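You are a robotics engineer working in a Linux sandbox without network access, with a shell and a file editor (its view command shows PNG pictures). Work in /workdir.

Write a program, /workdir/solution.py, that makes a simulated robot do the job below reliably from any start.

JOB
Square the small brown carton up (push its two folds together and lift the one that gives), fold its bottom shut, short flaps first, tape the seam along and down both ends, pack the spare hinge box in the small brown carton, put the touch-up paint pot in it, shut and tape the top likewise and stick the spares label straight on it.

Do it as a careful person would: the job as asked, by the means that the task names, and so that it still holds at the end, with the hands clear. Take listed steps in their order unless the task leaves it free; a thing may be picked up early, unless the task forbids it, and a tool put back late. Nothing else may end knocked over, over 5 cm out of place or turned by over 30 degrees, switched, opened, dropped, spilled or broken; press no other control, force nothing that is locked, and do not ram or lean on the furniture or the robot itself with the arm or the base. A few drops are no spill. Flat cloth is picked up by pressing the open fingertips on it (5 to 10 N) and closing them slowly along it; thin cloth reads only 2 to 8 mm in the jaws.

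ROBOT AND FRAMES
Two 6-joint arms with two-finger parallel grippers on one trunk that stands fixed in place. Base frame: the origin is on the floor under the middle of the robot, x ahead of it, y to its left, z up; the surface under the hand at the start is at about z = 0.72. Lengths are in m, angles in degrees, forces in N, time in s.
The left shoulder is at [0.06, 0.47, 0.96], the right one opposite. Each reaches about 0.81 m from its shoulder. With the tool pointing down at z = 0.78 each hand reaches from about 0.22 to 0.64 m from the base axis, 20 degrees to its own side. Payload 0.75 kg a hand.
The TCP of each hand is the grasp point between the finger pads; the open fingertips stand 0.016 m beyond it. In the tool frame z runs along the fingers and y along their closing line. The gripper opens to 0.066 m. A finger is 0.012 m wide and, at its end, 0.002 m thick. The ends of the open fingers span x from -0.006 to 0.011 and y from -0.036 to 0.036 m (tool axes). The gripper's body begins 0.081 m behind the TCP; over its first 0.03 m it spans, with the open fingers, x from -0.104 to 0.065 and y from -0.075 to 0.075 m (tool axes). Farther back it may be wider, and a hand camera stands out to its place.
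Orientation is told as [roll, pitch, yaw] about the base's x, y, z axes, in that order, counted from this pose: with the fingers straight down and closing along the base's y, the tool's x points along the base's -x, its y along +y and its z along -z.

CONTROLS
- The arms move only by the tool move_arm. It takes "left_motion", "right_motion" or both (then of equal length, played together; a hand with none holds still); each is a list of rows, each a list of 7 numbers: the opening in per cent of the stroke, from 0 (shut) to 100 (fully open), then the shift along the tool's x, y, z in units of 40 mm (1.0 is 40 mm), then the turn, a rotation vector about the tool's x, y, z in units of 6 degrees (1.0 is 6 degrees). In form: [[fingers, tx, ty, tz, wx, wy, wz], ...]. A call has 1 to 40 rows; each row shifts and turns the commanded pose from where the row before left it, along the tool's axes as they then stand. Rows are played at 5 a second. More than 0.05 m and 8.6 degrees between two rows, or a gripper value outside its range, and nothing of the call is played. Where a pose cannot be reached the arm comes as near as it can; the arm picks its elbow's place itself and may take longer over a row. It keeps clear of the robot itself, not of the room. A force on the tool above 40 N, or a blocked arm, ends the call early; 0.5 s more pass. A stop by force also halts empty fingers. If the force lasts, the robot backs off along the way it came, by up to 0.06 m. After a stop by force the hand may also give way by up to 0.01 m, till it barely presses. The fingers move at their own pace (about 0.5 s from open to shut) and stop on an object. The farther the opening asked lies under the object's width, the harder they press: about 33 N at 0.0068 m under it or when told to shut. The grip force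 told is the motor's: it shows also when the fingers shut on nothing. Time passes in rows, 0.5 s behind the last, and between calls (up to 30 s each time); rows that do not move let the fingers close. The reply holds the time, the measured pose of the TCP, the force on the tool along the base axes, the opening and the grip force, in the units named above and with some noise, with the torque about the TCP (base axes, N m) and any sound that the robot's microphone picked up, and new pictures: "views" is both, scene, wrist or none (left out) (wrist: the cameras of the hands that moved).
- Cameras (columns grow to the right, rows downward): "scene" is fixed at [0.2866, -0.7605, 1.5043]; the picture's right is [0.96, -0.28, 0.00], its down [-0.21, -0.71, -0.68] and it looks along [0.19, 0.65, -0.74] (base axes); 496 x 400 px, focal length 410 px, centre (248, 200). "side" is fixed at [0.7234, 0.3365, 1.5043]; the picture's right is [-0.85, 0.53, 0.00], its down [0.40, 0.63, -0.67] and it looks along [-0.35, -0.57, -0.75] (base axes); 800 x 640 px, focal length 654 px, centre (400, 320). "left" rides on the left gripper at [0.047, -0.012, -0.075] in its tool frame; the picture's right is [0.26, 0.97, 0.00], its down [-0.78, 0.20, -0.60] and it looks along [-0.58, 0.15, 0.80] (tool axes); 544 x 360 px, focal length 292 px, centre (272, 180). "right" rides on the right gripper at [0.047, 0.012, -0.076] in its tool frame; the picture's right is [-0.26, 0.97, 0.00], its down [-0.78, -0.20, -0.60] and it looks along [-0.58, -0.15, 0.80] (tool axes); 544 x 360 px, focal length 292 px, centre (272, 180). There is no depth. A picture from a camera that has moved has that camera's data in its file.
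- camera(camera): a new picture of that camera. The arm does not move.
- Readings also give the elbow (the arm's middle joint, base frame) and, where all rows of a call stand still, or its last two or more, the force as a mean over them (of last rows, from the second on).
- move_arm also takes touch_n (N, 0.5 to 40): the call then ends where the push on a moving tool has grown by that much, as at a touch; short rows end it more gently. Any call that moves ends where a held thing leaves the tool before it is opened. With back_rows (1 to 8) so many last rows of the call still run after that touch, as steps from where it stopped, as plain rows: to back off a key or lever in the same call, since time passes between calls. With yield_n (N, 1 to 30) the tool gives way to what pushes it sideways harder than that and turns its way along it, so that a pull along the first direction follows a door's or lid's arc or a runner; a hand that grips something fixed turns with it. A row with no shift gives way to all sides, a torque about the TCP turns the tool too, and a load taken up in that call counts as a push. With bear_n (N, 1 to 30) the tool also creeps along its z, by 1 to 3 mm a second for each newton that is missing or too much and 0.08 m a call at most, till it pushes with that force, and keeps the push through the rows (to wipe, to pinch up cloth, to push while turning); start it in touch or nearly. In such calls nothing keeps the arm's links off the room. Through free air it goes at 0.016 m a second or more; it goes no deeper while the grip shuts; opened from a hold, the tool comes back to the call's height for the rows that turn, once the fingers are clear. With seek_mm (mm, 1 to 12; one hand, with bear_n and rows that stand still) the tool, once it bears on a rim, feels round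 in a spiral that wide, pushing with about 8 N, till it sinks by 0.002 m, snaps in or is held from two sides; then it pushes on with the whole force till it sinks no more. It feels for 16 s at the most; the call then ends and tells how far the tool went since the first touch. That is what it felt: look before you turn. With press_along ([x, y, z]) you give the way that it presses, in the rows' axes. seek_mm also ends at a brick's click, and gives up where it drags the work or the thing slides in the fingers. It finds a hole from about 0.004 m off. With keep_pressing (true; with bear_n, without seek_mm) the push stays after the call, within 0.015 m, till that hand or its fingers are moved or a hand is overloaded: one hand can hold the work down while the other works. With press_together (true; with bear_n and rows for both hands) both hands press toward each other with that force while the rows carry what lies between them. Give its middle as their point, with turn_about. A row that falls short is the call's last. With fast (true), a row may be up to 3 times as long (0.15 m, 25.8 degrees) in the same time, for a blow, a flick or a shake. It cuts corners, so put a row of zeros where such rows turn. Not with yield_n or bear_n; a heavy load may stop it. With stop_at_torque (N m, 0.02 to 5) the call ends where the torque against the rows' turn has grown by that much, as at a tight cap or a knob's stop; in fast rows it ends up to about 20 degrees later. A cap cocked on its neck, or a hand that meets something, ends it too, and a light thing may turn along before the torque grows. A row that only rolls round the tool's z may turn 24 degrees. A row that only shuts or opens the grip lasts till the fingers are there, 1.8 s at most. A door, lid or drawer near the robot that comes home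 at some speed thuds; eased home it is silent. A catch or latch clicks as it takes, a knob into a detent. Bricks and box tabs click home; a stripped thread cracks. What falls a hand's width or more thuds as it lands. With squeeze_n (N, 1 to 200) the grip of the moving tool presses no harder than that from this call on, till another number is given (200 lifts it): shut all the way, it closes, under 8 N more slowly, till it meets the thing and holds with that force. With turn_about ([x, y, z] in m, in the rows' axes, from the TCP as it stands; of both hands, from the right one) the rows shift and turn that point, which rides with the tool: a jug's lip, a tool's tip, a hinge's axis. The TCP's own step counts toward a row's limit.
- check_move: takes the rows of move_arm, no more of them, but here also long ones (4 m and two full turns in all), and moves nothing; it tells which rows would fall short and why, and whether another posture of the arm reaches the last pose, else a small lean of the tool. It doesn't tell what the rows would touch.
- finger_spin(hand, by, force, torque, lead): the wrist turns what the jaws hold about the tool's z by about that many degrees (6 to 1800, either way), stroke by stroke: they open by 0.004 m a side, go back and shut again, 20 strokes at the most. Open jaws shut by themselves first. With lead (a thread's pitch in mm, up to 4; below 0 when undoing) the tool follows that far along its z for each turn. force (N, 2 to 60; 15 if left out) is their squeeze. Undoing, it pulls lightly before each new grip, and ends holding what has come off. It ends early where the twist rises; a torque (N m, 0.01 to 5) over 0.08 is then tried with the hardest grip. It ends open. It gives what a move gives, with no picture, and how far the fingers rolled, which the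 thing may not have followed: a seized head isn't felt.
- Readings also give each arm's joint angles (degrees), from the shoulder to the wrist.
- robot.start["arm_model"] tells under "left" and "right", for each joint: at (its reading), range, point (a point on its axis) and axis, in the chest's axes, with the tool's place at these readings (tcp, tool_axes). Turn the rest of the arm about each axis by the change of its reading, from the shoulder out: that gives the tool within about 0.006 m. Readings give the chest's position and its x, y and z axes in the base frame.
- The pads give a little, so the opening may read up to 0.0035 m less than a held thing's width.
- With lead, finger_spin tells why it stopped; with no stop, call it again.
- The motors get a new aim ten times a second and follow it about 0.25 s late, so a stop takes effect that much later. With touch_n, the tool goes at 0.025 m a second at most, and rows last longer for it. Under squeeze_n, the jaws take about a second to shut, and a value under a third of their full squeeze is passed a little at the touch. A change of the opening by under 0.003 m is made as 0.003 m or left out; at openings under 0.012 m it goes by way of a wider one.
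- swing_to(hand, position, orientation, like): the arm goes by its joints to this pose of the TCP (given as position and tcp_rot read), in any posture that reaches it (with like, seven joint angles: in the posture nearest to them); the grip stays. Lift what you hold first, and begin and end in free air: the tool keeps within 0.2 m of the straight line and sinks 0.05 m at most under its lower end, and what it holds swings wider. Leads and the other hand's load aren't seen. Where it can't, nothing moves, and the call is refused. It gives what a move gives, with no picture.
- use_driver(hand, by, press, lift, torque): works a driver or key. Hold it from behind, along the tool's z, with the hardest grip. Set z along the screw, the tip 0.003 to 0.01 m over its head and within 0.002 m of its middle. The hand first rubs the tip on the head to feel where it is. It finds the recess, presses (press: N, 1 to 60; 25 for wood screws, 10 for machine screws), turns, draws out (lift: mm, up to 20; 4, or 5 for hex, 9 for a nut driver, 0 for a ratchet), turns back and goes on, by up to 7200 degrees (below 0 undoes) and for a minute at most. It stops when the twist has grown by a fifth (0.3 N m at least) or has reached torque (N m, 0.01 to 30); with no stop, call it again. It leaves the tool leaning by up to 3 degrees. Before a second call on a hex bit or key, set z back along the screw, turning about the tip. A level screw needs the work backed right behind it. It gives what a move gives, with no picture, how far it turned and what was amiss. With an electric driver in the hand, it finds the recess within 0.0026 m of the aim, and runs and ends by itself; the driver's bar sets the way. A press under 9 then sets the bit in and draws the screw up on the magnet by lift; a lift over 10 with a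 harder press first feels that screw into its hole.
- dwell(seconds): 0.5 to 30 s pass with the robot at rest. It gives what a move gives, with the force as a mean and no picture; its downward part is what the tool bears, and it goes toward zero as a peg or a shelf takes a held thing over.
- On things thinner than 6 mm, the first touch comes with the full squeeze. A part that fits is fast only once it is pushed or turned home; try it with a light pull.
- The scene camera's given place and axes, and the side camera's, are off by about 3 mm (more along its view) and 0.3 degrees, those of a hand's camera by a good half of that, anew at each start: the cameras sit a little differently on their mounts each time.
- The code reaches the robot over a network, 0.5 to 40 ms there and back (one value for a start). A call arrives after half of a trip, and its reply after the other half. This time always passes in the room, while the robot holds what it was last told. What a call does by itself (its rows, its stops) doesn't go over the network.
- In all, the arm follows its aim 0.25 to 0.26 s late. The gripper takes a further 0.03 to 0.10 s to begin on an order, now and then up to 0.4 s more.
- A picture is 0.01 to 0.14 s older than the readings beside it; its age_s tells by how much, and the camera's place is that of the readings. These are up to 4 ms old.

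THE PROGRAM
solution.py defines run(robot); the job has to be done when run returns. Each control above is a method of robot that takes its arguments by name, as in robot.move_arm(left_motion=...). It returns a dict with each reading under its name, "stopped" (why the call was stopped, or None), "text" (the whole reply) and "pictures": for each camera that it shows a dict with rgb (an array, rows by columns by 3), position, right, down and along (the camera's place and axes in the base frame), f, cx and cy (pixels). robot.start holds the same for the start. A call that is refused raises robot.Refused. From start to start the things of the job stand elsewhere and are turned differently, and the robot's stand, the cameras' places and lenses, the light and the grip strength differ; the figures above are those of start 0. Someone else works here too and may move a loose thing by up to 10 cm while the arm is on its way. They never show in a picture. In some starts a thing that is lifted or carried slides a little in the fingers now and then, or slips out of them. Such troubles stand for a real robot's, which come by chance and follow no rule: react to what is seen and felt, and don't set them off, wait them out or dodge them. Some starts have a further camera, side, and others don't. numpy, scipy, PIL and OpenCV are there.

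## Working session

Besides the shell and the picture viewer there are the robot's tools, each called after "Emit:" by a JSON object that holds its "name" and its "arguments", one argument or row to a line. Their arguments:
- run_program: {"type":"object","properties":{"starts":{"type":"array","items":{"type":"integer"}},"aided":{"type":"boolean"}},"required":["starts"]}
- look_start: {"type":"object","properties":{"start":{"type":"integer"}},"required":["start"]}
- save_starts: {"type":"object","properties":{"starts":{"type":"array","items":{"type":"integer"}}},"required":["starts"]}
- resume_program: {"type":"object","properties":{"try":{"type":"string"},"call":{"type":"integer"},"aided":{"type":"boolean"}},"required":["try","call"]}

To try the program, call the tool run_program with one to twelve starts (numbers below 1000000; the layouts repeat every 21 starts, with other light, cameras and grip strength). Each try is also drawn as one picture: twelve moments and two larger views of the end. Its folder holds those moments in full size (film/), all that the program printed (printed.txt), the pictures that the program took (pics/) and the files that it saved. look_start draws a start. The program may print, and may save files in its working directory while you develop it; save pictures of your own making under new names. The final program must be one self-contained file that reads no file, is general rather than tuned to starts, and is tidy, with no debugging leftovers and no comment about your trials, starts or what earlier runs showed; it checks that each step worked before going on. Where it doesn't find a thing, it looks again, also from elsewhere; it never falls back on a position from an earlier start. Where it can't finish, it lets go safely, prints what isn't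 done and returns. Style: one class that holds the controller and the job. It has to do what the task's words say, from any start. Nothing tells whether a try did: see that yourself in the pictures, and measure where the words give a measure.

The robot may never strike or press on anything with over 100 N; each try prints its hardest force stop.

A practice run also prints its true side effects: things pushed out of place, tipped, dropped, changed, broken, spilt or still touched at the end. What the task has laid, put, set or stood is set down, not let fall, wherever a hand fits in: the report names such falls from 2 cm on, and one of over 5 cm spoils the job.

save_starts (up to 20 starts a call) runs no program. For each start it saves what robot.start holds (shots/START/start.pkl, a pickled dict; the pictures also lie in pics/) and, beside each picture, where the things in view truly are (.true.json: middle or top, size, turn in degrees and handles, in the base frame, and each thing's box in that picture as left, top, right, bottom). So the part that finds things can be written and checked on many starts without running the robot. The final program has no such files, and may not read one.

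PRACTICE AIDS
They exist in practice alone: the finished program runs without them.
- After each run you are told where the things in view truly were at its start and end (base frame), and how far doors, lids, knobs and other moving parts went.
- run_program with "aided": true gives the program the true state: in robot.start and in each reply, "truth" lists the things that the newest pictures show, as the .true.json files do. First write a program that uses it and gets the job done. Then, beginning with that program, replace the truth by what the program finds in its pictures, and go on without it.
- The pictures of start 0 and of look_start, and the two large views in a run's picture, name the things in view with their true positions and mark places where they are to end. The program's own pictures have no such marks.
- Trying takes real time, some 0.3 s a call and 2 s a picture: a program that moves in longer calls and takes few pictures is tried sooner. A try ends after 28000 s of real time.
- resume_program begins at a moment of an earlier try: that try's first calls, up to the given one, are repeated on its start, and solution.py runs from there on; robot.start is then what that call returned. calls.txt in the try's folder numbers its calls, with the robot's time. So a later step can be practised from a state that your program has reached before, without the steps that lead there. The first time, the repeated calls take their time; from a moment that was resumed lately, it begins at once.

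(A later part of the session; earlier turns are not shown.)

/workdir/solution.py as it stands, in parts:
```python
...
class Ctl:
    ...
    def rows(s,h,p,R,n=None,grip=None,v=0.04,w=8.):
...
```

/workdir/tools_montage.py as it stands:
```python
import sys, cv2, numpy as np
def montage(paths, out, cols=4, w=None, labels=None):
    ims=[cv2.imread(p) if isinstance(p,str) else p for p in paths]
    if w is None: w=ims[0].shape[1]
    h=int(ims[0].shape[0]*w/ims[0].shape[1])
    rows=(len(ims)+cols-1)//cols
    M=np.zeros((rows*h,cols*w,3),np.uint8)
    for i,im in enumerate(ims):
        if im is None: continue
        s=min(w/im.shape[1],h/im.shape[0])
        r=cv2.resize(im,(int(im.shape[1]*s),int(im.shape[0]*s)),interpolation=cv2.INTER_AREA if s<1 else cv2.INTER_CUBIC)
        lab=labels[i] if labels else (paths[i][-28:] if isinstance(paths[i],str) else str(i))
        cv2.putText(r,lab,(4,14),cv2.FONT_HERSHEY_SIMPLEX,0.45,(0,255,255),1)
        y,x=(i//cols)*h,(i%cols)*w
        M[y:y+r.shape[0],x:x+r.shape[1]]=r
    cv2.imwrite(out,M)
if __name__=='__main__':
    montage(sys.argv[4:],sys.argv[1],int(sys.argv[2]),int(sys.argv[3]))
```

```bash
cd /workdir; cat > dev/lib.py <<'E'
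import numpy as np, cv2, pickle, time
from scipy.spatial.transform import Rotation as Rot
np.set_printoptions(precision=3,suppress=True,linewidth=200)
R0=np.diag([-1.,1.,-1.])
X,Y,Z=np.eye(3)
def V(*a): return np.array(a,float)
def rpy2R(rpy): return Rot.from_euler('xyz',rpy,degrees=True).as_matrix()@R0
def R2rpy(R): return Rot.from_matrix(R@R0.T).as_euler('xyz',degrees=True)
def unit(v):
    v=np.asarray(v,float); return v/np.linalg.norm(v)
def rotv(v): return Rot.from_rotvec(np.asarray(v,float)).as_matrix()
def rot(axis,deg): return rotv(unit(axis)*np.radians(deg))
def logR(R): return Rot.from_matrix(R).as_rotvec()
def cosd(a): return np.cos(np.radians(a))
def sind(a): return np.sin(np.radians(a))
def frame(z,y=None,x=None):
    z=unit(z)
    if y is not None:
        y=np.asarray(y,float); y=unit(y-z*(y@z)); x=np.cross(y,z)
    else:
        x=np.asarray(x,float); x=unit(x-z*(x@z)); y=np.cross(z,x)
    return np.column_stack([x,y,z])
SH={'left':V(.06,.47,.96),'right':V(.06,-.47,.96)}
SG={'left':V(-1,1,1,-1,1,-1),'right':V(1,1,1,1,1,1)}
LO=V(-175,-104,2,-175,-105,-175); HI=V(175,70,178,175,126,175)
def fk(h,q,full=False):
    q=np.asarray(q,float)*SG[h]
    R1=rot(Z,q[0])@rot(Y,q[1]); e=SH[h]+R1@V(.0595,0,.3)
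    R2=R1@rot(Y,q[2]); w=e+R2@V(0,0,.3)
    R=R2@rot(Z,q[3])@rot(Y,q[4])@rot(Z,q[5]); p=w+R[:,2]*.2
    return (p,R,e,w) if full else (p,R)
def ik_all(h,p,R):
    w=np.asarray(p)-R[:,2]*.2-SH[h]; L1=np.hypot(.0595,.3); a0=np.degrees(np.arctan2(.0595,.3))
    q1=np.degrees(np.arctan2(w[1],w[0])); r=np.hypot(w[0],w[1]); D=np.linalg.norm(w)
    c=(D*D-L1*L1-.09)/(2*L1*.3)
    if abs(c)>1: return []
    b=np.degrees(np.arccos(c)); q3=b+a0
    q2=np.degrees(np.arctan2(r,w[2])-np.arctan2(.3*sind(b),L1+.3*cosd(b)))-a0
    M=(rot(Z,q1)@rot(Y,q2+q3)).T@R
    q5=np.degrees(np.arccos(np.clip(M[2,2],-1,1))); q4=np.degrees(np.arctan2(M[1,2],M[0,2])); q6=np.degrees(np.arctan2(M[2,1],-M[2,0]))
    wr=lambda a:(a+180)%360-180
    return [V(q1,q2,q3,q4,q5,q6)*SG[h],V(q1,q2,q3,wr(q4+180),-q5,wr(q6+180))*SG[h]]
def margin(q): return min((q-LO).min(),(HI-q).min())
def ik(h,p,R,near=None):
    S=ik_all(h,p,R)
    if not S: return None
    if near is None: return S[0]
    return min(S,key=lambda q:np.abs(q-near).sum())
def q6(q7): return np.delete(np.array(q7,float),2)
HANDS=('left','right')
class Ctl:
    def __init__(s,robot,cmd=None):
        s.r=robot; s.last=robot.start
        s.cmd={h:s.pose(h) for h in HANDS}
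        s.grip={h:(100. if s.last[h+'_opening']>0.064 else 0.) for h in HANDS}
        s.T={}; s.n=0
        for t in robot.start.get('truth') or []: s.T[t['name'].replace('small brown carton','C')]=t
    def pose(s,h): return np.array(s.last[h+'_position']),rpy2R(s.last[h+'_tcp_rot'])
    def q(s,h): return q6(s.last[h+'_joint angles'])
    def take(s,r):
        s.n+=1
        if 'left_position' in r: s.last=r
        for t in r.get('truth') or []: s.T[t['name'].replace('small brown carton','C')]=t
        return r
    def cam(s,*names):
        for n in names: r=s.take(s.r.camera(camera=n))
        return r
    def play(s,poses,**kw):
        """poses: {hand:[(p,R,grip)...]} one per row"""
        n=max(len(v) for v in poses.values()); rows={}
        for h,L in poses.items():
            L=list(L)+[L[-1]]*(n-len(L)); p0,Rk=s.cmd[h]; out=[]
            for p,R,g in L:
                if g is not None: s.grip[h]=g
                out.append([float(x) for x in (s.grip[h],*(Rk.T@(p-p0)/.04),*(np.degrees(logR(Rk.T@R))/6))]); p0,Rk=p,R
            rows[h]=out; s.cmd[h]=(p0,Rk)
        for i in range(0,n,40):
            r=s.take(s.r.move_arm(**{h+'_motion':rows[h][i:i+40] for h in rows},**kw))
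            if r['stopped']:
                print('STOPPED',r['stopped'])
                for h in rows: s.cmd[h]=s.pose(h)
                break
        return r
    def line(s,a,b,n=None,grip=None,v=.04,w=8.):
        (p0,Ra),(p1,Rb)=a[:2],b[:2]; p1=np.asarray(p1,float); rv=logR(Ra.T@Rb)
        if n is None: n=max(1,int(np.ceil(max(np.linalg.norm(p1-p0)/v,np.degrees(np.linalg.norm(rv))/w)-1e-6)))
        return [(p0+(p1-p0)*k/n,Ra@rotv(rv*k/n),grip) for k in range(1,n+1)]
    def via(s,h,pts,v=.04,w=8.):
        a=s.cmd[h]; out=[]
        for b in pts:
            out+=s.line(a,b,None,b[2] if len(b)>2 else None,v,w); a=out[-1]
        return out
    def go(s,h,p,R=None,grip=None,v=.04,w=8.,n=None,**kw):
        if R is None: R=s.cmd[h][1]
        return s.play({h:s.line(s.cmd[h],(p,R),n,grip,v,w)},**kw)
    def by(s,h,d,**kw): return s.go(h,s.cmd[h][0]+np.asarray(d,float),**kw)
    def go2(s,l,r,v=.04,w=8.,**kw):
        tg={'left':l,'right':r}
        n=max(len(s.line(s.cmd[h],tg[h],None,None,v,w)) for h in HANDS)
        return s.play({h:s.line(s.cmd[h],tg[h],n,tg[h][2] if len(tg[h])>2 else None) for h in HANDS},**kw)
    def path(s,h,pts,v=.04,w=8.,**kw): return s.play({h:s.via(h,pts,v,w)},**kw)
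    def fine(s,h,p,R=None,it=2,**kw):
        if R is None: R=s.cmd[h][1]
        s.go(h,p,R,**kw)
        for i in range(it):
            pm,Rm=s.pose(h); pc,Rc=s.cmd[h]
            if np.linalg.norm(pm-p)<.0015: break
            s.go(h,pc+(p-pm),R@Rm.T@Rc)
    def hand(s,h,g,**kw): return s.play({h:[(*s.cmd[h],g)]*3},**kw)
    def rep(s,h,tag=''):
        p,R=s.pose(h); pc,Rc=s.cmd[h]
        print(f"#{s.n} {tag} {h[0]} p{p} e{((p-pc)*1000).round(0)} F{np.round(s.last[h+'_wrist_force'])} q{s.q(h).round(0)} o{s.last[h+'_opening']}")
    def state(s,tag=''):
        T=s.T; g=lambda k:T.get(k,{}).get('now')
        c=T.get('C',{})
        print(f"#{s.n} {tag} C {c.get('centre')} yaw {c.get('yaw')} tilt {c.get('tilt')} wall {g('C right wall')},{g('C left wall')} bot LRFB",[g(f'C {a} bottom flap') for a in('left','right','front','back')],'top',[g(f'C {a} top flap') for a in('left','right','front','back')])
    def save(s,name='cmd'):
        print('SAVE',s.n,name); pickle.dump((s.cmd,s.grip),open(f'{name}_{s.n}.pkl','wb'))
E
cat > b.sh <<'E'
#!/bin/bash
cat /workdir/dev/lib.py "$@" > /workdir/solution.py
E
chmod +x b.sh
cat > dev/e1.py <<'E'
def run(robot):
    c=Ctl(robot); C=c.T['C']; o=V(*C['centre']); o[2]=.72
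    Rc=rot(Z,C['yaw']+90); P=lambda x,y,z:o+Rc@V(x,y,z)
    c.state()
    RL=Rc@frame([0,-sind(40),-cosd(40)],x=[0,1,0]); RR=Rc@frame([0,sind(25),-cosd(25)],x=[0,-1,0])
    tip=lambda p,R:p-R[:,2]*.016
    c.go2((tip(P(-.03,.15,.14),RL),RL,0),(tip(P(0,-.305,.10),RR),RR,0)); c.rep('left');c.rep('right')
    c.go2((tip(P(-.03,.14,.01),RL),RL,0),(tip(P(0,-.303,.02),RR),RR,0)); c.rep('left');c.rep('right')
    c.cam('left','right')
    c.go2((tip(P(-.03,.14,-.012),RL),RL,0),(tip(P(0,-.303,-.012),RR),RR,0),v=.01); c.rep('left');c.rep('right')
    c.go2((tip(P(-.03,.115,-.008),RL),RL,0),(tip(P(0,-.28,-.008),RR),RR,0),v=.01); c.rep('left');c.rep('right')
    c.cam('side','left','right'); c.state()
    for a0,a1 in((0,15),(15,30),(30,60),(60,90)):
        c.path('right',[(tip(P(0,-.12-.155*cosd(a),.155*sind(a)),RR),RR) for a in np.linspace(a0,a1,6)[1:]]); c.rep('right'); c.rep('left'); c.state(a1)
    c.cam('side'); c.state()
    c.by('right',[0,-.05,0.0],v=.01); c.state()
    c.by('right',[0,-.05,0.1]); c.state()
    c.take(robot.dwell(seconds=5)); c.cam('side','scene');c.state()
E
./b.sh dev/e1.py
```

```text
(no output)
```

Emit:
{"name": "run_program", "arguments": {
  "starts": [14],
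  "aided": true
}}

```text
start 14: the program ran to its end; ended at 22 s after 19 calls; force stops 3, the hardest at 55 N; side effects: spares label is still touched; picture: runs/003_start14/film.png
truly, at the start (base frame, m): small brown carton middle [0.41, -0.105, 0.722], turned -90.0 degrees; spare hinge box middle [0.418, -0.447, 0.741], turned 26.0 degrees; small brown carton inside top [0.365, -0.105, 0.808], turned -90.0 degrees; touch-up paint pot middle [0.54, -0.46, 0.748], turned -90.0 degrees; spares label middle [0.494, 0.11, 0.795], turned -90.0 degrees; small brown carton left bottom flap middle [0.32, -0.07, 0.729], turned to 0.0 degrees (shut 90.0, open 0.0); small brown carton front bottom flap middle [0.316, -0.105, 0.722], turned to 0.0 degrees (shut 90.0, open 0.0); small brown carton left wall middle [0.41, -0.07, 0.729], turned to 2.0 degrees (shut 90.0, open 0.0); small brown carton back bottom flap middle [0.316, -0.275, 0.732], turned to 0.0 degrees (shut 90.0, open 0.0); small brown carton right bottom flap middle [0.32, -0.31, 0.725], turned to -0.0 degrees (shut 90.0, open 0.0); small brown carton back wall middle [0.41, -0.275, 0.732], turned to 178.0 degrees (shut 90.0, open 0.0); small brown carton right wall middle [0.41, -0.31, 0.725], turned to 2.0 degrees (shut 90.0, open 0.0); small brown carton left top flap middle [0.5, -0.07, 0.729], turned to 0.0 degrees (shut 90.0, open 0.0); small brown carton front top flap middle [0.504, -0.105, 0.722], turned to 0.0 degrees (shut 90.0, open 0.0); label feeder middle [0.52, 0.11, 0.757], turned -90.0 degrees; small brown carton back top flap middle [0.504, -0.275, 0.732], turned to 0.0 degrees (shut 90.0, open 0.0)
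truly, at the end (base frame, m): small brown carton middle [0.41, -0.089, 0.722], turned -91.0 degrees; spare hinge box middle [0.436, -0.468, 0.741], turned 19.0 degrees; small brown carton inside top [0.366, -0.089, 0.808], turned -91.0 degrees; touch-up paint pot middle [0.54, -0.46, 0.748], turned -90.0 degrees; spares label middle [0.494, 0.11, 0.795], turned -90.0 degrees; small brown carton left wall middle [0.411, -0.054, 0.729], turned to 2.0 degrees (shut 90.0, open 0.0); small brown carton left bottom flap middle [0.321, -0.053, 0.729], turned to 0.0 degrees (shut 90.0, open 0.0); small brown carton left top flap middle [0.501, -0.055, 0.729], turned to 0.0 degrees (shut 90.0, open 0.0); small brown carton front bottom flap middle [0.316, -0.088, 0.722], turned to 0.0 degrees (shut 90.0, open 0.0); label feeder middle [0.52, 0.11, 0.757], turned -90.0 degrees; small brown carton front top flap middle [0.504, -0.091, 0.722], turned to 0.0 degrees (shut 90.0, open 0.0); small brown carton right wall middle [0.408, -0.295, 0.725], turned to 2.0 degrees (shut 90.0, open 0.0); small brown carton back wall middle [0.408, -0.259, 0.732], turned to 178.0 degrees (shut 90.0, open 0.0); small brown carton right bottom flap middle [0.318, -0.293, 0.725], turned to -0.0 degrees (shut 90.0, open 0.0); small brown carton right top flap middle [0.498, -0.295, 0.725], turned to -0.0 degrees (shut 90.0, open 0.0); small brown carton back bottom flap middle [0.314, -0.258, 0.732], turned to 0.0 degrees (shut 90.0, open 0.0)
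truly, parts that move: small brown carton left bottom flap turns from 90 (shut) to 0 (open) degrees: 0 at the start, 0 to 0 on the way, 0 at the end; small brown carton front bottom flap turns from 90 (shut) to 0 (open) degrees: 0 at the start, 0 to 0 on the way, 0 at the end; small brown carton left wall turns from 90 (shut) to 0 (open) degrees: 2 at the start, 2 to 2 on the way, 2 at the end; small brown carton back bottom flap turns from 90 (shut) to 0 (open) degrees: 0 at the start, 0 to 0 on the way, 0 at the end; small brown carton right bottom flap turns from 90 (shut) to 0 (open) degrees: -0 at the start, -0 to -0 on the way, -0 at the end; small brown carton back wall turns from 90 (shut) to 0 (open) degrees: 178 at the start, 178 to 178 on the way, 178 at the end; small brown carton right wall turns from 90 (shut) to 0 (open) degrees: 2 at the start, 2 to 2 on the way, 2 at the end; small brown carton left top flap turns from 90 (shut) to 0 (open) degrees: 0 at the start, 0 to 0 on the way, 0 at the end
er the stop); the commanded pose is now the measured one
#5  l p[0.386 0.039 0.748] e[0. 0. 0.] F[-3.  2.  3.] q[  43.   44.   97.   80.   29. -120.] o0.0
#5  r p[ 0.412 -0.411  0.741] e[0. 0. 0.] F[-1. -1.  6.] q[  -4.   32.  120.   44.   39. -133.] o0.0009
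STOPPED stopped in row 4 (right hand): the force on the tool passed its limit at 55 N (the readings are from after the stop); the commanded pose is now the measured one
#6  l p[0.396 0.026 0.748] e[0. 0. 0.] F[ 8. -8. -2.] q[  44.   46.   94.   76.   28. -115.] o0.0
#6  r p[ 0.413 -0.411  0.742] e[0. 0. 0.] F[-1.  1.  1.] q[  -4.   31.  120.   44.   38. -130.] o0.0
#9  C [0.41, -0.105, 0.722] yaw -90.0 tilt 0 wall 2.0,2.0 bot LRFB [0.0, -0.0, 0.0, 0.0] top [0.0, -0.0, 0.0, 0.0]
#10  r p[ 0.409 -0.384  0.769] e[-1. -3. -5.] F[ 5. -1. -6.] q[   0.   27.  120.   40.   41. -122.] o0.0
#10  l p[0.396 0.026 0.748] e[-0.  0.  0.] F[ 6. -6. -2.] q[  44.   46.   94.   76.   28. -116.] o0.0
#10 15 C [0.41, -0.089, 0.722] yaw -91.0 tilt 0 wall 2.0,2.0 bot LRFB [0.0, -0.0, 0.0, 0.0] top [0.0, -0.0, 0.0, 0.0]
#11  r p[ 0.407 -0.369  0.805] e[-3. -3. -7.] F[ 4.  1. -6.] q[   3.   21.  120.   37.   45. -115.] o0.0
#11  l p[0.395 0.026 0.748] e[-0.  1.  0.] F[ 5. -5. -1.] q[  44.   46.   94.   76.   28. -116.] o0.0
#11 30 C [0.41, -0.089, 0.722] yaw -91.0 tilt 0 wall 2.0,2.0 bot LRFB [0.0, -0.0, 0.0, 0.0] top [0.0, -0.0, 0.0, 0.0]
#12  r p[ 0.406 -0.313  0.861] e[-4. -4. -8.] F[ 1.  1. -6.] q[  12.   14.  117.   33.   50. -100.] o0.0
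#12  l p[0.395 0.026 0.748] e[-1.  1.  0.] F[ 5. -5. -2.] q[  44.   46.   94.   76.   28. -116.] o0.0
#12 60 C [0.41, -0.089, 0.722] yaw -91.0 tilt 0 wall 2.0,2.0 bot LRFB [0.0, -0.0, 0.0, 0.0] top [0.0, -0.0, 0.0, 0.0]
#13  r p[ 0.406 -0.236  0.888] e[-4. -4. -1.] F[-5. -3.  1.] q[ 23.  14. 110.  30.  50. -85.] o0.0
#13  l p[0.395 0.026 0.748] e[-1.  1.  0.] F[ 5. -4. -3.] q[  44.   46.   94.   76.   28. -116.] o0.0
#13 90 C [0.41, -0.089, 0.722] yaw -91.0 tilt 0 wall 2.0,2.0 bot LRFB [0.0, -0.0, 0.0, 0.0] top [0.0, -0.0, 0.0, 0.0]
#14  C [0.41, -0.089, 0.722] yaw -91.0 tilt 0 wall 2.0,2.0 bot LRFB [0.0, -0.0, 0.0, 0.0] top [0.0, -0.0, 0.0, 0.0]
#15  C [0.41, -0.089, 0.722] yaw -91.0 tilt 0 wall 2.0,2.0 bot LRFB [0.0, -0.0, 0.0, 0.0] top [0.0, -0.0, 0.0, 0.0]
#16  C [0.41, -0.089, 0.722] yaw -91.0 tilt 0 wall 2.0,2.0 bot LRFB [0.0, -0.0, 0.0, 0.0] top [0.0, -0.0, 0.0, 0.0]
#19  C [0.41, -0.089, 0.722] yaw -91.0 tilt 0 wall 2.0,2.0 bot LRFB [0.0, -0.0, 0.0, 0.0] top [0.0, -0.0, 0.0, 0.0]
```

```bash
cd /workdir; head -9 runs/003_start14/printed.txt | cut -c1-200; P=runs/003_start14/pics; ls $P | grep png | tr '\n' ' '; python3 tools_montage.py tmp/m.png 3 500 $(ls $P/*.png | grep -v 000_ | head -6)
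```

```text
#0  C [0.41, -0.105, 0.722] yaw -90.0 tilt 0 wall 2.0,2.0 bot LRFB [0.0, -0.0, 0.0, 0.0] top [0.0, None, 0.0, 0.0]
#1  l p[0.381 0.054 0.879] e[ 1. -1.  7.] F[-2.  2.  2.] q[ 42.  26. 100.  52.  37. -86.] o0.0
#1  r p[ 0.409 -0.414  0.836] e[-1.  3.  1.] F[-6.  1.  1.] q[  -5.   16.  120.   33.   51. -117.] o0.0
STOPPED stopped in row 4 (right hand): the force on the tool passed its limit at 40 N (the readings are from after the stop); the commanded pose is now the measured one
#2  l p[0.378 0.047 0.751] e[0. 0. 0.] F[ 7. -6. -8.] q[  43.   43.   98.   73.   30. -110.] o0.0
#2  r p[ 0.412 -0.41   0.768] e[0. 0. 0.] F[ 3.  1. -5.] q[  -4.   27.  120.   40.   43. -127.] o0.0
STOPPED stopped in row 5 (right hand): the force on the tool passed its limit at 40 N (the readings are from after the stop); the commanded pose is now the measured one
#5  l p[0.386 0.039 0.748] e[0. 0. 0.] F[-3.  2.  3.] q[  43.   44.   97.   80.   29. -120.] o0.0
#5  r p[ 0.412 -0.411  0.741] e[0. 0. 0.] F[-1. -1.  6.] q[  -4.   32.  120.   44.   39. -133.] o0.0009
000_left.png 000_right.png 000_scene.png 000_side.png 003_left.png 004_right.png 008_side.png 009_left.png 010_right.png 016_side.png 021_side.png 022_scene.png 
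```

View /workdir/tmp/m.png

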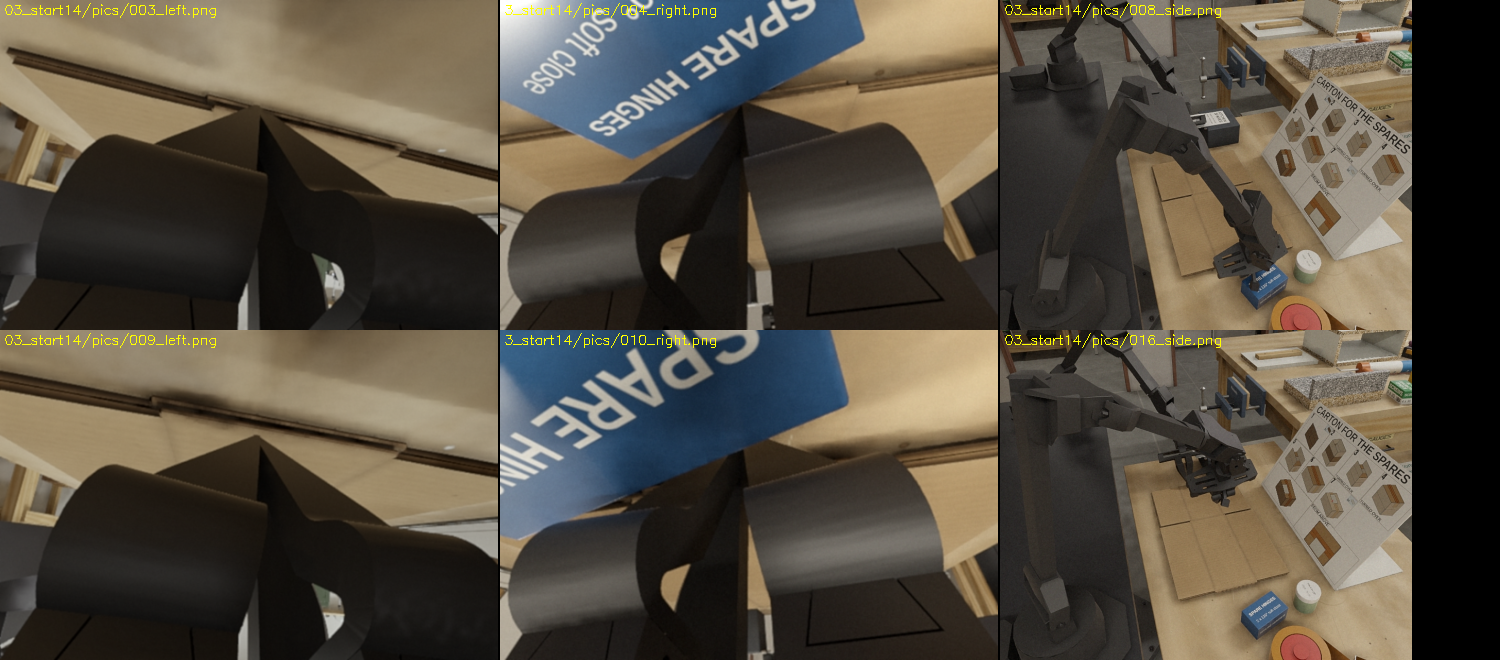

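```bash
cd /workdir; sed -i "s/print('STOPPED',r\['stopped'\])/print('STOPPED',r['stopped'][:110])/" dev/lib.py; cat > dev/e1.py <<'E'
def run(robot):
    c=Ctl(robot); C=c.T['C']; o=V(*C['centre']); o[2]=.72
    Rc=rot(Z,C['yaw']+90); P=lambda x,y,z:o+Rc@V(x,y,z)
    RL=Rc@frame([0,-sind(40),-cosd(40)],x=[0,1,0]); RR=Rc@frame([0,sind(20),-cosd(20)],x=[0,-1,0])
    tip=lambda p,R:p-R[:,2]*.016
    c.go2((tip(P(-.0,.15,.14),RL),RL,0),(tip(P(0,-.305,.10),RR),RR,0))
    c.go2((tip(P(-.0,.14,.015),RL),RL,0),(tip(P(0,-.305,.02),RR),RR,0)); c.rep('left');c.rep('right')
    c.go2((tip(P(-.0,.14,-.012),RL),RL,0),(tip(P(0,-.305,-.012),RR),RR,0),v=.01); c.rep('left');c.rep('right')
    c.go2((tip(P(-.0,.115,-.008),RL),RL,0),(tip(P(0,-.28,-.008),RR),RR,0),v=.01); c.rep('left');c.rep('right')
    c.cam('left','right'); c.state()
    for a0,a1 in((0,15),(15,30),(30,60),(60,90)):
        c.path('right',[(tip(P(0,-.12-.155*cosd(a),.155*sind(a)),RR),RR) for a in np.linspace(a0,a1,6)[1:]]); c.rep('right'); c.state(a1)
    c.cam('side'); c.state()
    c.by('right',[0,-.05,0.0],v=.01); c.state()
    c.by('right',[0,-.05,0.1]); c.state()
    c.take(robot.dwell(seconds=5)); c.cam('side','scene');c.state()
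E
./b.sh dev/e1.py
```

```text
(no output)
```

Emit:
{"name": "run_program", "arguments": {
  "starts": [10],
  "aided": true
}}

```text
start 10: the program ran to its end; ended at 21 s after 16 calls; force stops 2, the hardest at 44 N; side effects: none; picture: runs/004_start10/film.png
truly, at the start (base frame, m): small brown carton middle [0.42, -0.015, 0.722], turned -85.0 degrees; spare hinge box middle [0.453, -0.429, 0.741], turned -104.0 degrees; small brown carton inside top [0.375, -0.019, 0.808], turned -85.0 degrees; touch-up paint pot middle [0.56, -0.414, 0.748], turned -125.0 degrees; spares label middle [0.587, 0.168, 0.795], turned -119.0 degrees; small brown carton back wall middle [0.436, -0.184, 0.732], turned to 178.0 degrees (shut 90.0, open 0.0); small brown carton back top flap middle [0.529, -0.175, 0.732], turned to 0.0 degrees (shut 90.0, open 0.0); small brown carton back bottom flap middle [0.342, -0.192, 0.732], turned to 0.0 degrees (shut 90.0, open 0.0); small brown carton left bottom flap middle [0.327, 0.012, 0.729], turned to 0.0 degrees (shut 90.0, open 0.0); small brown carton front bottom flap middle [0.326, -0.023, 0.722], turned to 0.0 degrees (shut 90.0, open 0.0); small brown carton left wall middle [0.416, 0.02, 0.729], turned to 2.0 degrees (shut 90.0, open 0.0); red tape gun middle [0.434, -0.557, 0.749], turned -1.0 degrees; small brown carton left top flap middle [0.506, 0.029, 0.729], turned to 0.0 degrees (shut 90.0, open 0.0); carton leaflet middle [0.799, -0.185, 0.853], turned -92.0 degrees; small brown carton front top flap middle [0.513, -0.006, 0.722], turned to 0.0 degrees (shut 90.0, open 0.0)
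truly, at the end (base frame, m): small brown carton middle [0.416, -0.005, 0.722], turned -87.0 degrees; spare hinge box middle [0.453, -0.429, 0.741], turned -104.0 degrees; small brown carton inside top [0.372, -0.008, 0.808], turned -87.0 degrees; touch-up paint pot middle [0.56, -0.414, 0.748], turned -125.0 degrees; spares label middle [0.589, 0.171, 0.795], turned -121.0 degrees; small brown carton left wall middle [0.414, 0.036, 0.755], turned to 20.1 degrees (shut 90.0, open 0.0); small brown carton left top flap middle [0.504, 0.041, 0.754], turned to 1.0 degrees (shut 90.0, open 0.0); small brown carton left bottom flap middle [0.324, 0.031, 0.755], turned to -0.0 degrees (shut 90.0, open 0.0); small brown carton front top flap middle [0.51, 0.001, 0.722], turned to 0.0 degrees (shut 90.0, open 0.0); small brown carton front bottom flap middle [0.323, -0.01, 0.722], turned to 0.0 degrees (shut 90.0, open 0.0); label feeder middle [0.611, 0.158, 0.757], turned -121.0 degrees; small brown carton back wall middle [0.426, -0.164, 0.784], turned to 159.9 degrees (shut 90.0, open 0.0); small brown carton back bottom flap middle [0.332, -0.17, 0.784], turned to 0.0 degrees (shut 90.0, open 0.0); small brown carton back top flap middle [0.519, -0.159, 0.784], turned to 0.0 degrees (shut 90.0, open 0.0); small brown carton right top flap middle [0.518, -0.2, 0.751], turned to -0.0 degrees (shut 90.0, open 0.0); red tape gun middle [0.434, -0.557, 0.749], turned -1.0 degrees
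truly, parts that move: small brown carton back wall turns from 90 (shut) to 0 (open) degrees: 178 at the start, 93.5 to 178 on the way, 159.9 at the end; small brown carton back top flap turns from 90 (shut) to 0 (open) degrees: 0 at the start, 0 to 0 on the way, 0 at the end; small brown carton back bottom flap turns from 90 (shut) to 0 (open) degrees: 0 at the start, 0 to 0 on the way, 0 at the end; small brown carton left bottom flap turns from 90 (shut) to 0 (open) degrees: 0 at the start, 0 to 0 on the way, -0 at the end; small brown carton front bottom flap turns from 90 (shut) to 0 (open) degrees: 0 at the start, 0 to 0.1 on the way, 0 at the end; small brown carton left wall turns from 90 (shut) to 0 (open) degrees: 2 at the start, 2 to 86.5 on the way, 20.1 at the end; small brown carton left top flap turns from 90 (shut) to 0 (open) degrees: 0 at the start, 0 to 2.2 on the way, 1 at the end; small brown carton front top flap turns from 90 (shut) to 0 (open) degrees: 0 at the start, -0.2 to 0.1 on the way, 0 at the end
#2  l p[0.404 0.134 0.749] e[-3. -1.  2.] F[-6.  3.  4.] q[  32.   39.  109.   82.   32. -125.] o0.0
#2  r p[ 0.451 -0.322  0.759] e[4. 3. 4.] F[2. 1. 3.] q[  11.   33.  108.   32.   41. -108.] o0.0
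STOPPED stopped in row 4 (left hand): the force on the tool passed its limit at 44 N (the readings are from after the 
#3  l p[0.406 0.133 0.738] e[0. 0. 0.] F[-2.  1.  3.] q[  32.   41.  108.   85.   32. -129.] o0.0
#3  r p[ 0.449 -0.322  0.741] e[0. 0. 0.] F[-2. -1.  6.] q[  11.   36.  108.   34.   39. -111.] o0.0
STOPPED stopped in row 3 (left hand): the force on the tool passed its limit at 40 N (the readings are from after the 
#4  l p[0.412 0.13  0.738] e[0. 0. 0.] F[0. 0. 1.] q[  32.   42.  107.   84.   32. -128.] o0.0015
#4  r p[ 0.45  -0.322  0.741] e[0. 0. 0.] F[0. 1. 5.] q[  11.   36.  108.   33.   39. -108.] o0.0
#6  C [0.42, -0.015, 0.722] yaw -85.0 tilt 0 wall 2.0,2.0 bot LRFB [0.0, -0.0, 0.0, 0.0] top [0.0, -0.0, 0.0, 0.0]
#7  r p[ 0.442 -0.301  0.763] e[ -2. -12. -12.] F[ 2. -3. -6.] q[  15.   32.  108.   30.   41. -102.] o0.0
#7 15 C [0.418, -0.004, 0.728] yaw -85.0 tilt 3 wall 2.0,2.0 bot LRFB [0.0, -0.0, 0.0, 0.0] top [0.0, -0.0, 0.0, 0.0]
#8  r p[ 0.442 -0.296  0.798] e[ -1. -22. -14.] F[-3. -9. -6.] q[ 16.  28. 107.  26.  46. -96.] o0.0
#8 30 C [0.418, -0.003, 0.738] yaw -85.0 tilt 8 wall 2.0,2.0 bot LRFB [0.0, -0.0, 0.0, 0.0] top [0.0, -0.0, -0.2, 0.0]
#9  r p[ 0.446 -0.243  0.864] e[  8. -26.  -5.] F[ -5. -11.   4.] q[ 23.  22. 100.  22.  53. -83.] o0.0
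#9 60 C [0.422, -0.004, 0.722] yaw -84.0 tilt 0 wall 49.3,49.3 bot LRFB [-0.0, -0.0, 0.0, 0.0] top [0.9, -0.0, 0.1, 0.0]
#10  r p[ 0.438 -0.146  0.902] e[ 7. -6. 12.] F[-5. -6. 11.] q[ 34.  25.  89.  20.  56. -70.] o0.0
#10 90 C [0.422, -0.005, 0.722] yaw -84.0 tilt 0 wall 86.5,86.5 bot LRFB [-0.0, -0.0, 0.0, 0.0] top [2.2, -0.0, 0.1, 0.0]
#11  C [0.422, -0.005, 0.722] yaw -84.0 tilt 0 wall 86.5,86.5 bot LRFB [-0.0, -0.0, 0.0, 0.0] top [2.2, -0.0, 0.1, 0.0]
#12  C [0.42, -0.004, 0.722] yaw -85.0 tilt 0 wall 67.7,67.7 bot LRFB [-0.0, -0.0, 0.1, 0.0] top [1.5, -0.0, 0.0, 0.0]
#13  C [0.416, -0.005, 0.722] yaw -87.0 tilt 0 wall 20.1,20.1 bot LRFB [-0.0, -0.0, 0.0, 0.0] top [1.0, -0.0, 0.0, 0.0]
#16  C [0.416, -0.005, 0.722] yaw -87.0 tilt 0 wall 20.1,20.1 bot LRFB [-0.0, -0.0, 0.0, 0.0] top [1.0, -0.0, 0.0, 0.0]
```

```bash
cd /workdir; cat > dev/e2.py <<'E'
def run(robot):
    c=Ctl(robot); C=c.T['C']; o=V(*C['centre']); o[2]=.72
    Rc=rot(Z,C['yaw']+90); P=lambda x,y,z:o+Rc@V(x,y,z)
    RR=c.cmd['right'][1]
    tip=lambda p,R:p-R[:,2]*.016
    c.cmd['right']=(c.cmd['right'][0]-V(.007,-.006,.012),RR)
    c.path('left',[(c.cmd['left'][0]+V(-.05,.03,.03),c.cmd['left'][1]),(V(.3,.25,.85),c.cmd['left'][1])]); c.state()
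    c.cam('side')
    for a0,a1 in((90,100),(100,110),(110,120),(120,130)):
        c.path('right',[(tip(P(0,-.12-.17*cosd(a)+.01,.17*sind(a)-.008),RR),RR) for a in np.linspace(a0,a1,4)[1:]]); c.rep('right'); c.state(a1)
    c.cam('side')
    for a0,a1 in((130,120),(120,110),(110,100),(100,90)):
        c.path('right',[(tip(P(0,-.12-.17*cosd(a)+.01,.17*sind(a)+.03),RR),RR) for a in np.linspace(a0,a1,4)[1:]]); c.rep('right'); c.state(a1)
    c.by('right',[0,-.02,0.05]); c.state()
    c.take(robot.dwell(seconds=5)); c.cam('side');c.state()
E
./b.sh dev/e2.py
```

```text
(no output)
```

Emit:
{"name": "resume_program", "arguments": {
  "try": "004_start10",
  "call": 11,
  "aided": true
}}

```text
start 10: the program ran to its end; ended at 31 s after 14 calls; force stops 2, the hardest at 44 N; side effects: none; picture: runs/005_start10/film.png
truly, at the start (base frame, m): small brown carton middle [0.42, -0.015, 0.722], turned -85.0 degrees; spare hinge box middle [0.453, -0.429, 0.741], turned -104.0 degrees; small brown carton inside top [0.375, -0.019, 0.808], turned -85.0 degrees; touch-up paint pot middle [0.56, -0.414, 0.748], turned -125.0 degrees; spares label middle [0.587, 0.168, 0.795], turned -119.0 degrees; small brown carton back wall middle [0.436, -0.184, 0.732], turned to 178.0 degrees (shut 90.0, open 0.0); small brown carton back top flap middle [0.529, -0.175, 0.732], turned to 0.0 degrees (shut 90.0, open 0.0); small brown carton back bottom flap middle [0.342, -0.192, 0.732], turned to 0.0 degrees (shut 90.0, open 0.0); small brown carton left bottom flap middle [0.327, 0.012, 0.729], turned to 0.0 degrees (shut 90.0, open 0.0); small brown carton front bottom flap middle [0.326, -0.023, 0.722], turned to 0.0 degrees (shut 90.0, open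 0.0); small brown carton left wall middle [0.416, 0.02, 0.729], turned to 2.0 degrees (shut 90.0, open 0.0); red tape gun middle [0.434, -0.557, 0.749], turned -1.0 degrees; small brown carton left top flap middle [0.506, 0.029, 0.729], turned to 0.0 degrees (shut 90.0, open 0.0); carton leaflet middle [0.799, -0.185, 0.853], turned -92.0 degrees; small brown carton front top flap middle [0.513, -0.006, 0.722], turned to 0.0 degrees (shut 90.0, open 0.0)
truly, at the end (base frame, m): small brown carton middle [0.339, 0.172, 0.722], turned -82.0 degrees; spare hinge box middle [0.453, -0.429, 0.741], turned -104.0 degrees; small brown carton inside top [0.295, 0.166, 0.808], turned -82.0 degrees; touch-up paint pot middle [0.56, -0.414, 0.748], turned -125.0 degrees; spares label middle [0.589, 0.171, 0.795], turned -121.0 degrees; small brown carton left wall middle [0.332, 0.223, 0.774], turned to 34.9 degrees (shut 90.0, open 0.0); small brown carton left bottom flap middle [0.243, 0.21, 0.773], turned to 1.5 degrees (shut 90.0, open 0.0); small brown carton left top flap middle [0.422, 0.235, 0.774], turned to -0.0 degrees (shut 90.0, open 0.0); small brown carton front bottom flap middle [0.246, 0.16, 0.722], turned to 0.1 degrees (shut 90.0, open 0.0); small brown carton front top flap middle [0.432, 0.185, 0.722], turned to 0.6 degrees (shut 90.0, open 0.0); small brown carton back wall middle [0.358, 0.034, 0.823], turned to 145.1 degrees (shut 90.0, open 0.0); small brown carton back bottom flap middle [0.265, 0.022, 0.823], turned to 0.0 degrees (shut 90.0, open 0.0); small brown carton back top flap middle [0.451, 0.047, 0.823], turned to -0.1 degrees (shut 90.0, open 0.0); small brown carton right top flap middle [0.454, -0.004, 0.771], turned to 1.2 degrees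 (shut 90.0, open 0.0); small brown carton right wall middle [0.365, -0.017, 0.771], turned to 34.9 degrees (shut 90.0, open 0.0); small brown carton right bottom flap middle [0.276, -0.029, 0.771], turned to -0.0 degrees (shut 90.0, open 0.0)
truly, parts that move: small brown carton back wall turns from 90 (shut) to 0 (open) degrees: 178 at the start, 80.2 to 178 on the way, 145.1 at the end; small brown carton back top flap turns from 90 (shut) to 0 (open) degrees: 0 at the start, -0.1 to 0 on the way, -0.1 at the end; small brown carton back bottom flap turns from 90 (shut) to 0 (open) degrees: 0 at the start, 0 to 0 on the way, 0 at the end; small brown carton left bottom flap turns from 90 (shut) to 0 (open) degrees: 0 at the start, 0 to 1.6 on the way, 1.5 at the end; small brown carton front bottom flap turns from 90 (shut) to 0 (open) degrees: 0 at the start, 0 to 0.1 on the way, 0.1 at the end; small brown carton left wall turns from 90 (shut) to 0 (open) degrees: 2 at the start, 2 to 99.8 on the way, 34.9 at the end; small brown carton left top flap turns from 90 (shut) to 0 (open) degrees: 0 at the start, 0 to 5 on the way, -0 at the end; small brown carton front top flap turns from 90 (shut) to 0 (open) degrees: 0 at the start, -0.2 to 0.6 on the way, 0.6 at the end
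#1  C [0.422, -0.005, 0.722] yaw -84.0 tilt 0 wall 86.7,86.7 bot LRFB [-0.0, -0.0, 0.0, 0.0] top [2.3, -0.0, 0.1, 0.0]
#3  r p[ 0.429 -0.098  0.893] e[-1. -7. -2.] F[-10.  -9.  -1.] q[ 39.  30.  81.  18.  59. -64.] o0.0
#3 100 C [0.399, 0.019, 0.723] yaw -92.0 tilt 1 wall 95.7,95.7 bot LRFB [-0.0, -0.0, 0.1, 0.0] top [0.8, -0.0, 0.5, 0.0]
#4  r p[ 0.426 -0.07   0.884] e[-1. -8. -3.] F[-9. -9. -0.] q[ 42.  34.  76.  18.  59. -60.] o0.0
#4 110 C [0.377, 0.051, 0.722] yaw -104.0 tilt 0 wall 99.8,99.8 bot LRFB [-0.0, -0.0, 0.1, 0.0] top [5.0, 1.7, 0.6, 0.0]
#5  r p[ 0.425 -0.046  0.87 ] e[  0. -11.  -4.] F[-7. -9.  1.] q[ 44.  38.  72.  17.  59. -58.] o0.0
#5 120 C [0.368, 0.081, 0.722] yaw -100.0 tilt 0 wall 96.8,96.8 bot LRFB [1.6, -0.0, 0.1, 0.0] top [-0.0, 2.9, 0.6, -0.1]
#6  r p[ 0.43  -0.027  0.856] e[  8. -16.  -1.] F[ -8. -14.   4.] q[ 45.  42.  66.  16.  59. -56.] o0.0
#6 130 C [0.341, 0.168, 0.722] yaw -82.0 tilt 0 wall 64.9,64.9 bot LRFB [1.5, -0.0, 0.1, 0.0] top [-0.0, 1.4, 0.6, -0.1]
#8  r p[ 0.423 -0.036  0.896] e[ -2.  -0. -16.] F[11. 11. -1.] q[ 45.  38.  66.  16.  64. -55.] o0.0
#8 120 C [0.339, 0.172, 0.722] yaw -82.0 tilt 0 wall 40.9,40.9 bot LRFB [1.5, -0.0, 0.1, 0.0] top [-0.0, 1.2, 0.6, -0.1]
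#9  r p[ 0.427 -0.062  0.91 ] e[ -0.  -0. -14.] F[11. 10. -1.] q[ 43.  34.  71.  16.  65. -58.] o0.0
#9 110 C [0.339, 0.172, 0.722] yaw -82.0 tilt 0 wall 34.9,34.9 bot LRFB [1.5, -0.0, 0.1, 0.0] top [-0.0, 1.2, 0.6, -0.1]
#10  r p[ 0.429 -0.091  0.919] e[ -1.  -1. -14.] F[10. 10. -1.] q[ 40.  30.  76.  17.  65. -61.] o0.0
#10 100 C [0.339, 0.172, 0.722] yaw -82.0 tilt 0 wall 34.9,34.9 bot LRFB [1.5, -0.0, 0.1, 0.0] top [-0.0, 1.2, 0.6, -0.1]
#11  r p[ 0.434 -0.12   0.923] e[  0.   0. -12.] F[11.  8. -1.] q[ 37.  27.  80.  18.  64. -65.] o0.0
#11 90 C [0.339, 0.172, 0.722] yaw -82.0 tilt 0 wall 34.9,34.9 bot LRFB [1.5, -0.0, 0.1, 0.0] top [-0.0, 1.2, 0.6, -0.1]
#12  C [0.339, 0.172, 0.722] yaw -82.0 tilt 0 wall 34.9,34.9 bot LRFB [1.5, -0.0, 0.1, 0.0] top [-0.0, 1.2, 0.6, -0.1]
#14  C [0.339, 0.172, 0.722] yaw -82.0 tilt 0 wall 34.9,34.9 bot LRFB [1.5, -0.0, 0.1, 0.0] top [-0.0, 1.2, 0.6, -0.1]
```

```bash
cd /workdir
cat > dev/vis0.py <<'E'
import json,pickle,glob,numpy as np,cv2
def truth(i):
    T={}
    for f in glob.glob(f'/workdir/shots/{i}/pics/*.true.json'):
        for t in json.load(open(f))['things']: T[t['name'].replace('small brown carton','C')]=t
    return T
def start(i): return pickle.load(open(f'/workdir/shots/{i}/start.pkl','rb'))
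def loadpic(path):
    p=json.load(open(path[:-4]+'.json')); p={k:(np.array(v) if isinstance(v,list) else v) for k,v in p.items()}
    p['rgb']=cv2.imread(path)[:,:,::-1].copy(); return p
def proj(p,P):
    d=np.asarray(P,float)-p['position']; z=d@p['along']
    return np.stack([p['cx']+p['f']*(d@p['right'])/z,p['cy']+p['f']*(d@p['down'])/z],-1)
def ray(p,u,v): 
    d=p['along']+p['right']*(u-p['cx'])/p['f']+p['down']*(v-p['cy'])/p['f']; return d/np.linalg.norm(d)
def hit(p,u,v,z):
    d=ray(p,u,v); return p['position']+d*(z-p['position'][2])/d[2]
def rect(p,o,ex,ey,xr,yr,res):
    xs=np.arange(xr[0],xr[1],res); ys=np.arange(yr[1],yr[0],-res)
    G=np.asarray(o)+xs[None,:,None]*np.asarray(ex)+ys[:,None,None]*np.asarray(ey)
    uv=proj(p,G).astype(np.float32)-0.5
    return cv2.remap(p['rgb'],uv[...,0],uv[...,1],cv2.INTER_CUBIC)
E
cat > tmp/g.py <<'E'
import sys; sys.path.insert(0,'/workdir/dev'); sys.path.insert(0,'/workdir')
from vis0 import *
from tools_montage import montage
ims=[]
for i,cam in((7,'side'),(9,'side'),(0,'side'),(4,'side')):
    T=truth(i); p=start(i)['pictures'][cam]
    g=T.get('red tape gun',{'centre':[.461,-.593,.749],'yaw':-10}); a=np.radians(g['yaw'])
    im=rect(p,[*g['centre'][:2],.776],[np.cos(a),np.sin(a),0],[-np.sin(a),np.cos(a),0],(-.17,.17),(-.09,.09),.0005)[:,:,::-1].copy()
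    for k in range(-16,17,2): cv2.line(im,(340+k*20,0),(340+k*20,360),(0,255,0) if k%10==0 else (120,120,120),1)
    for k in range(-8,9,2): cv2.line(im,(0,180+k*20),(680,180+k*20),(0,255,0) if k%10==0 else (120,120,120),1)
    ims.append(im)
montage(ims,'/workdir/tmp/m.png',2)
p=start(8)['pictures']['side']; s=800/660
for n,(u,v),z in[('table corner',(1213-660,1317-1056),.72),('table edge',(700-660,1286-1056),.72)]: print(n,hit(p,u*s,v*s,z))
p=start(0)['pictures']['side']
print(hit(p,686,511,.72),hit(p,420,232,.72)); 
p=start(2)['pictures']['side']
print(hit(p,(1203-660)*s,258*s,.72))
def tri(obs):
    A=np.zeros((3,3));b=np.zeros(3)
    for p,u,v in obs:
        d=ray(p,u,v);M=np.eye(3)-np.outer(d,d);A+=M;b+=M@p['position']
    return np.linalg.solve(A,b)
print('plinth corner',tri([(start(2)['pictures']['side'],(757-660)*s,149*s),(start(7)['pictures']['side'],271*s,(1179-1056)*s),(start(8)['pictures']['side'],(721-660)*s,(1194-1056)*s)]))
print('plinth corner low',tri([(start(2)['pictures']['side'],(764-660)*s,173*s),(start(7)['pictures']['side'],273*s,(1199-1056)*s),(start(8)['pictures']['side'],(729-660)*s,(1222-1056)*s)]))
E
python3 tmp/g.py
```

```text
table corner [0.26346613 0.2561335  0.72      ]
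table edge [ 0.29268209 -0.63958806  0.72      ]
[0.21511246 0.21244266 0.72      ] [ 0.20512173 -0.42237651  0.72      ]
[0.25891615 0.26034103 0.72      ]
plinth corner [ 0.17297425 -0.59887796  0.82958921]
plinth corner low [ 0.17811315 -0.60010736  0.77583011]
```

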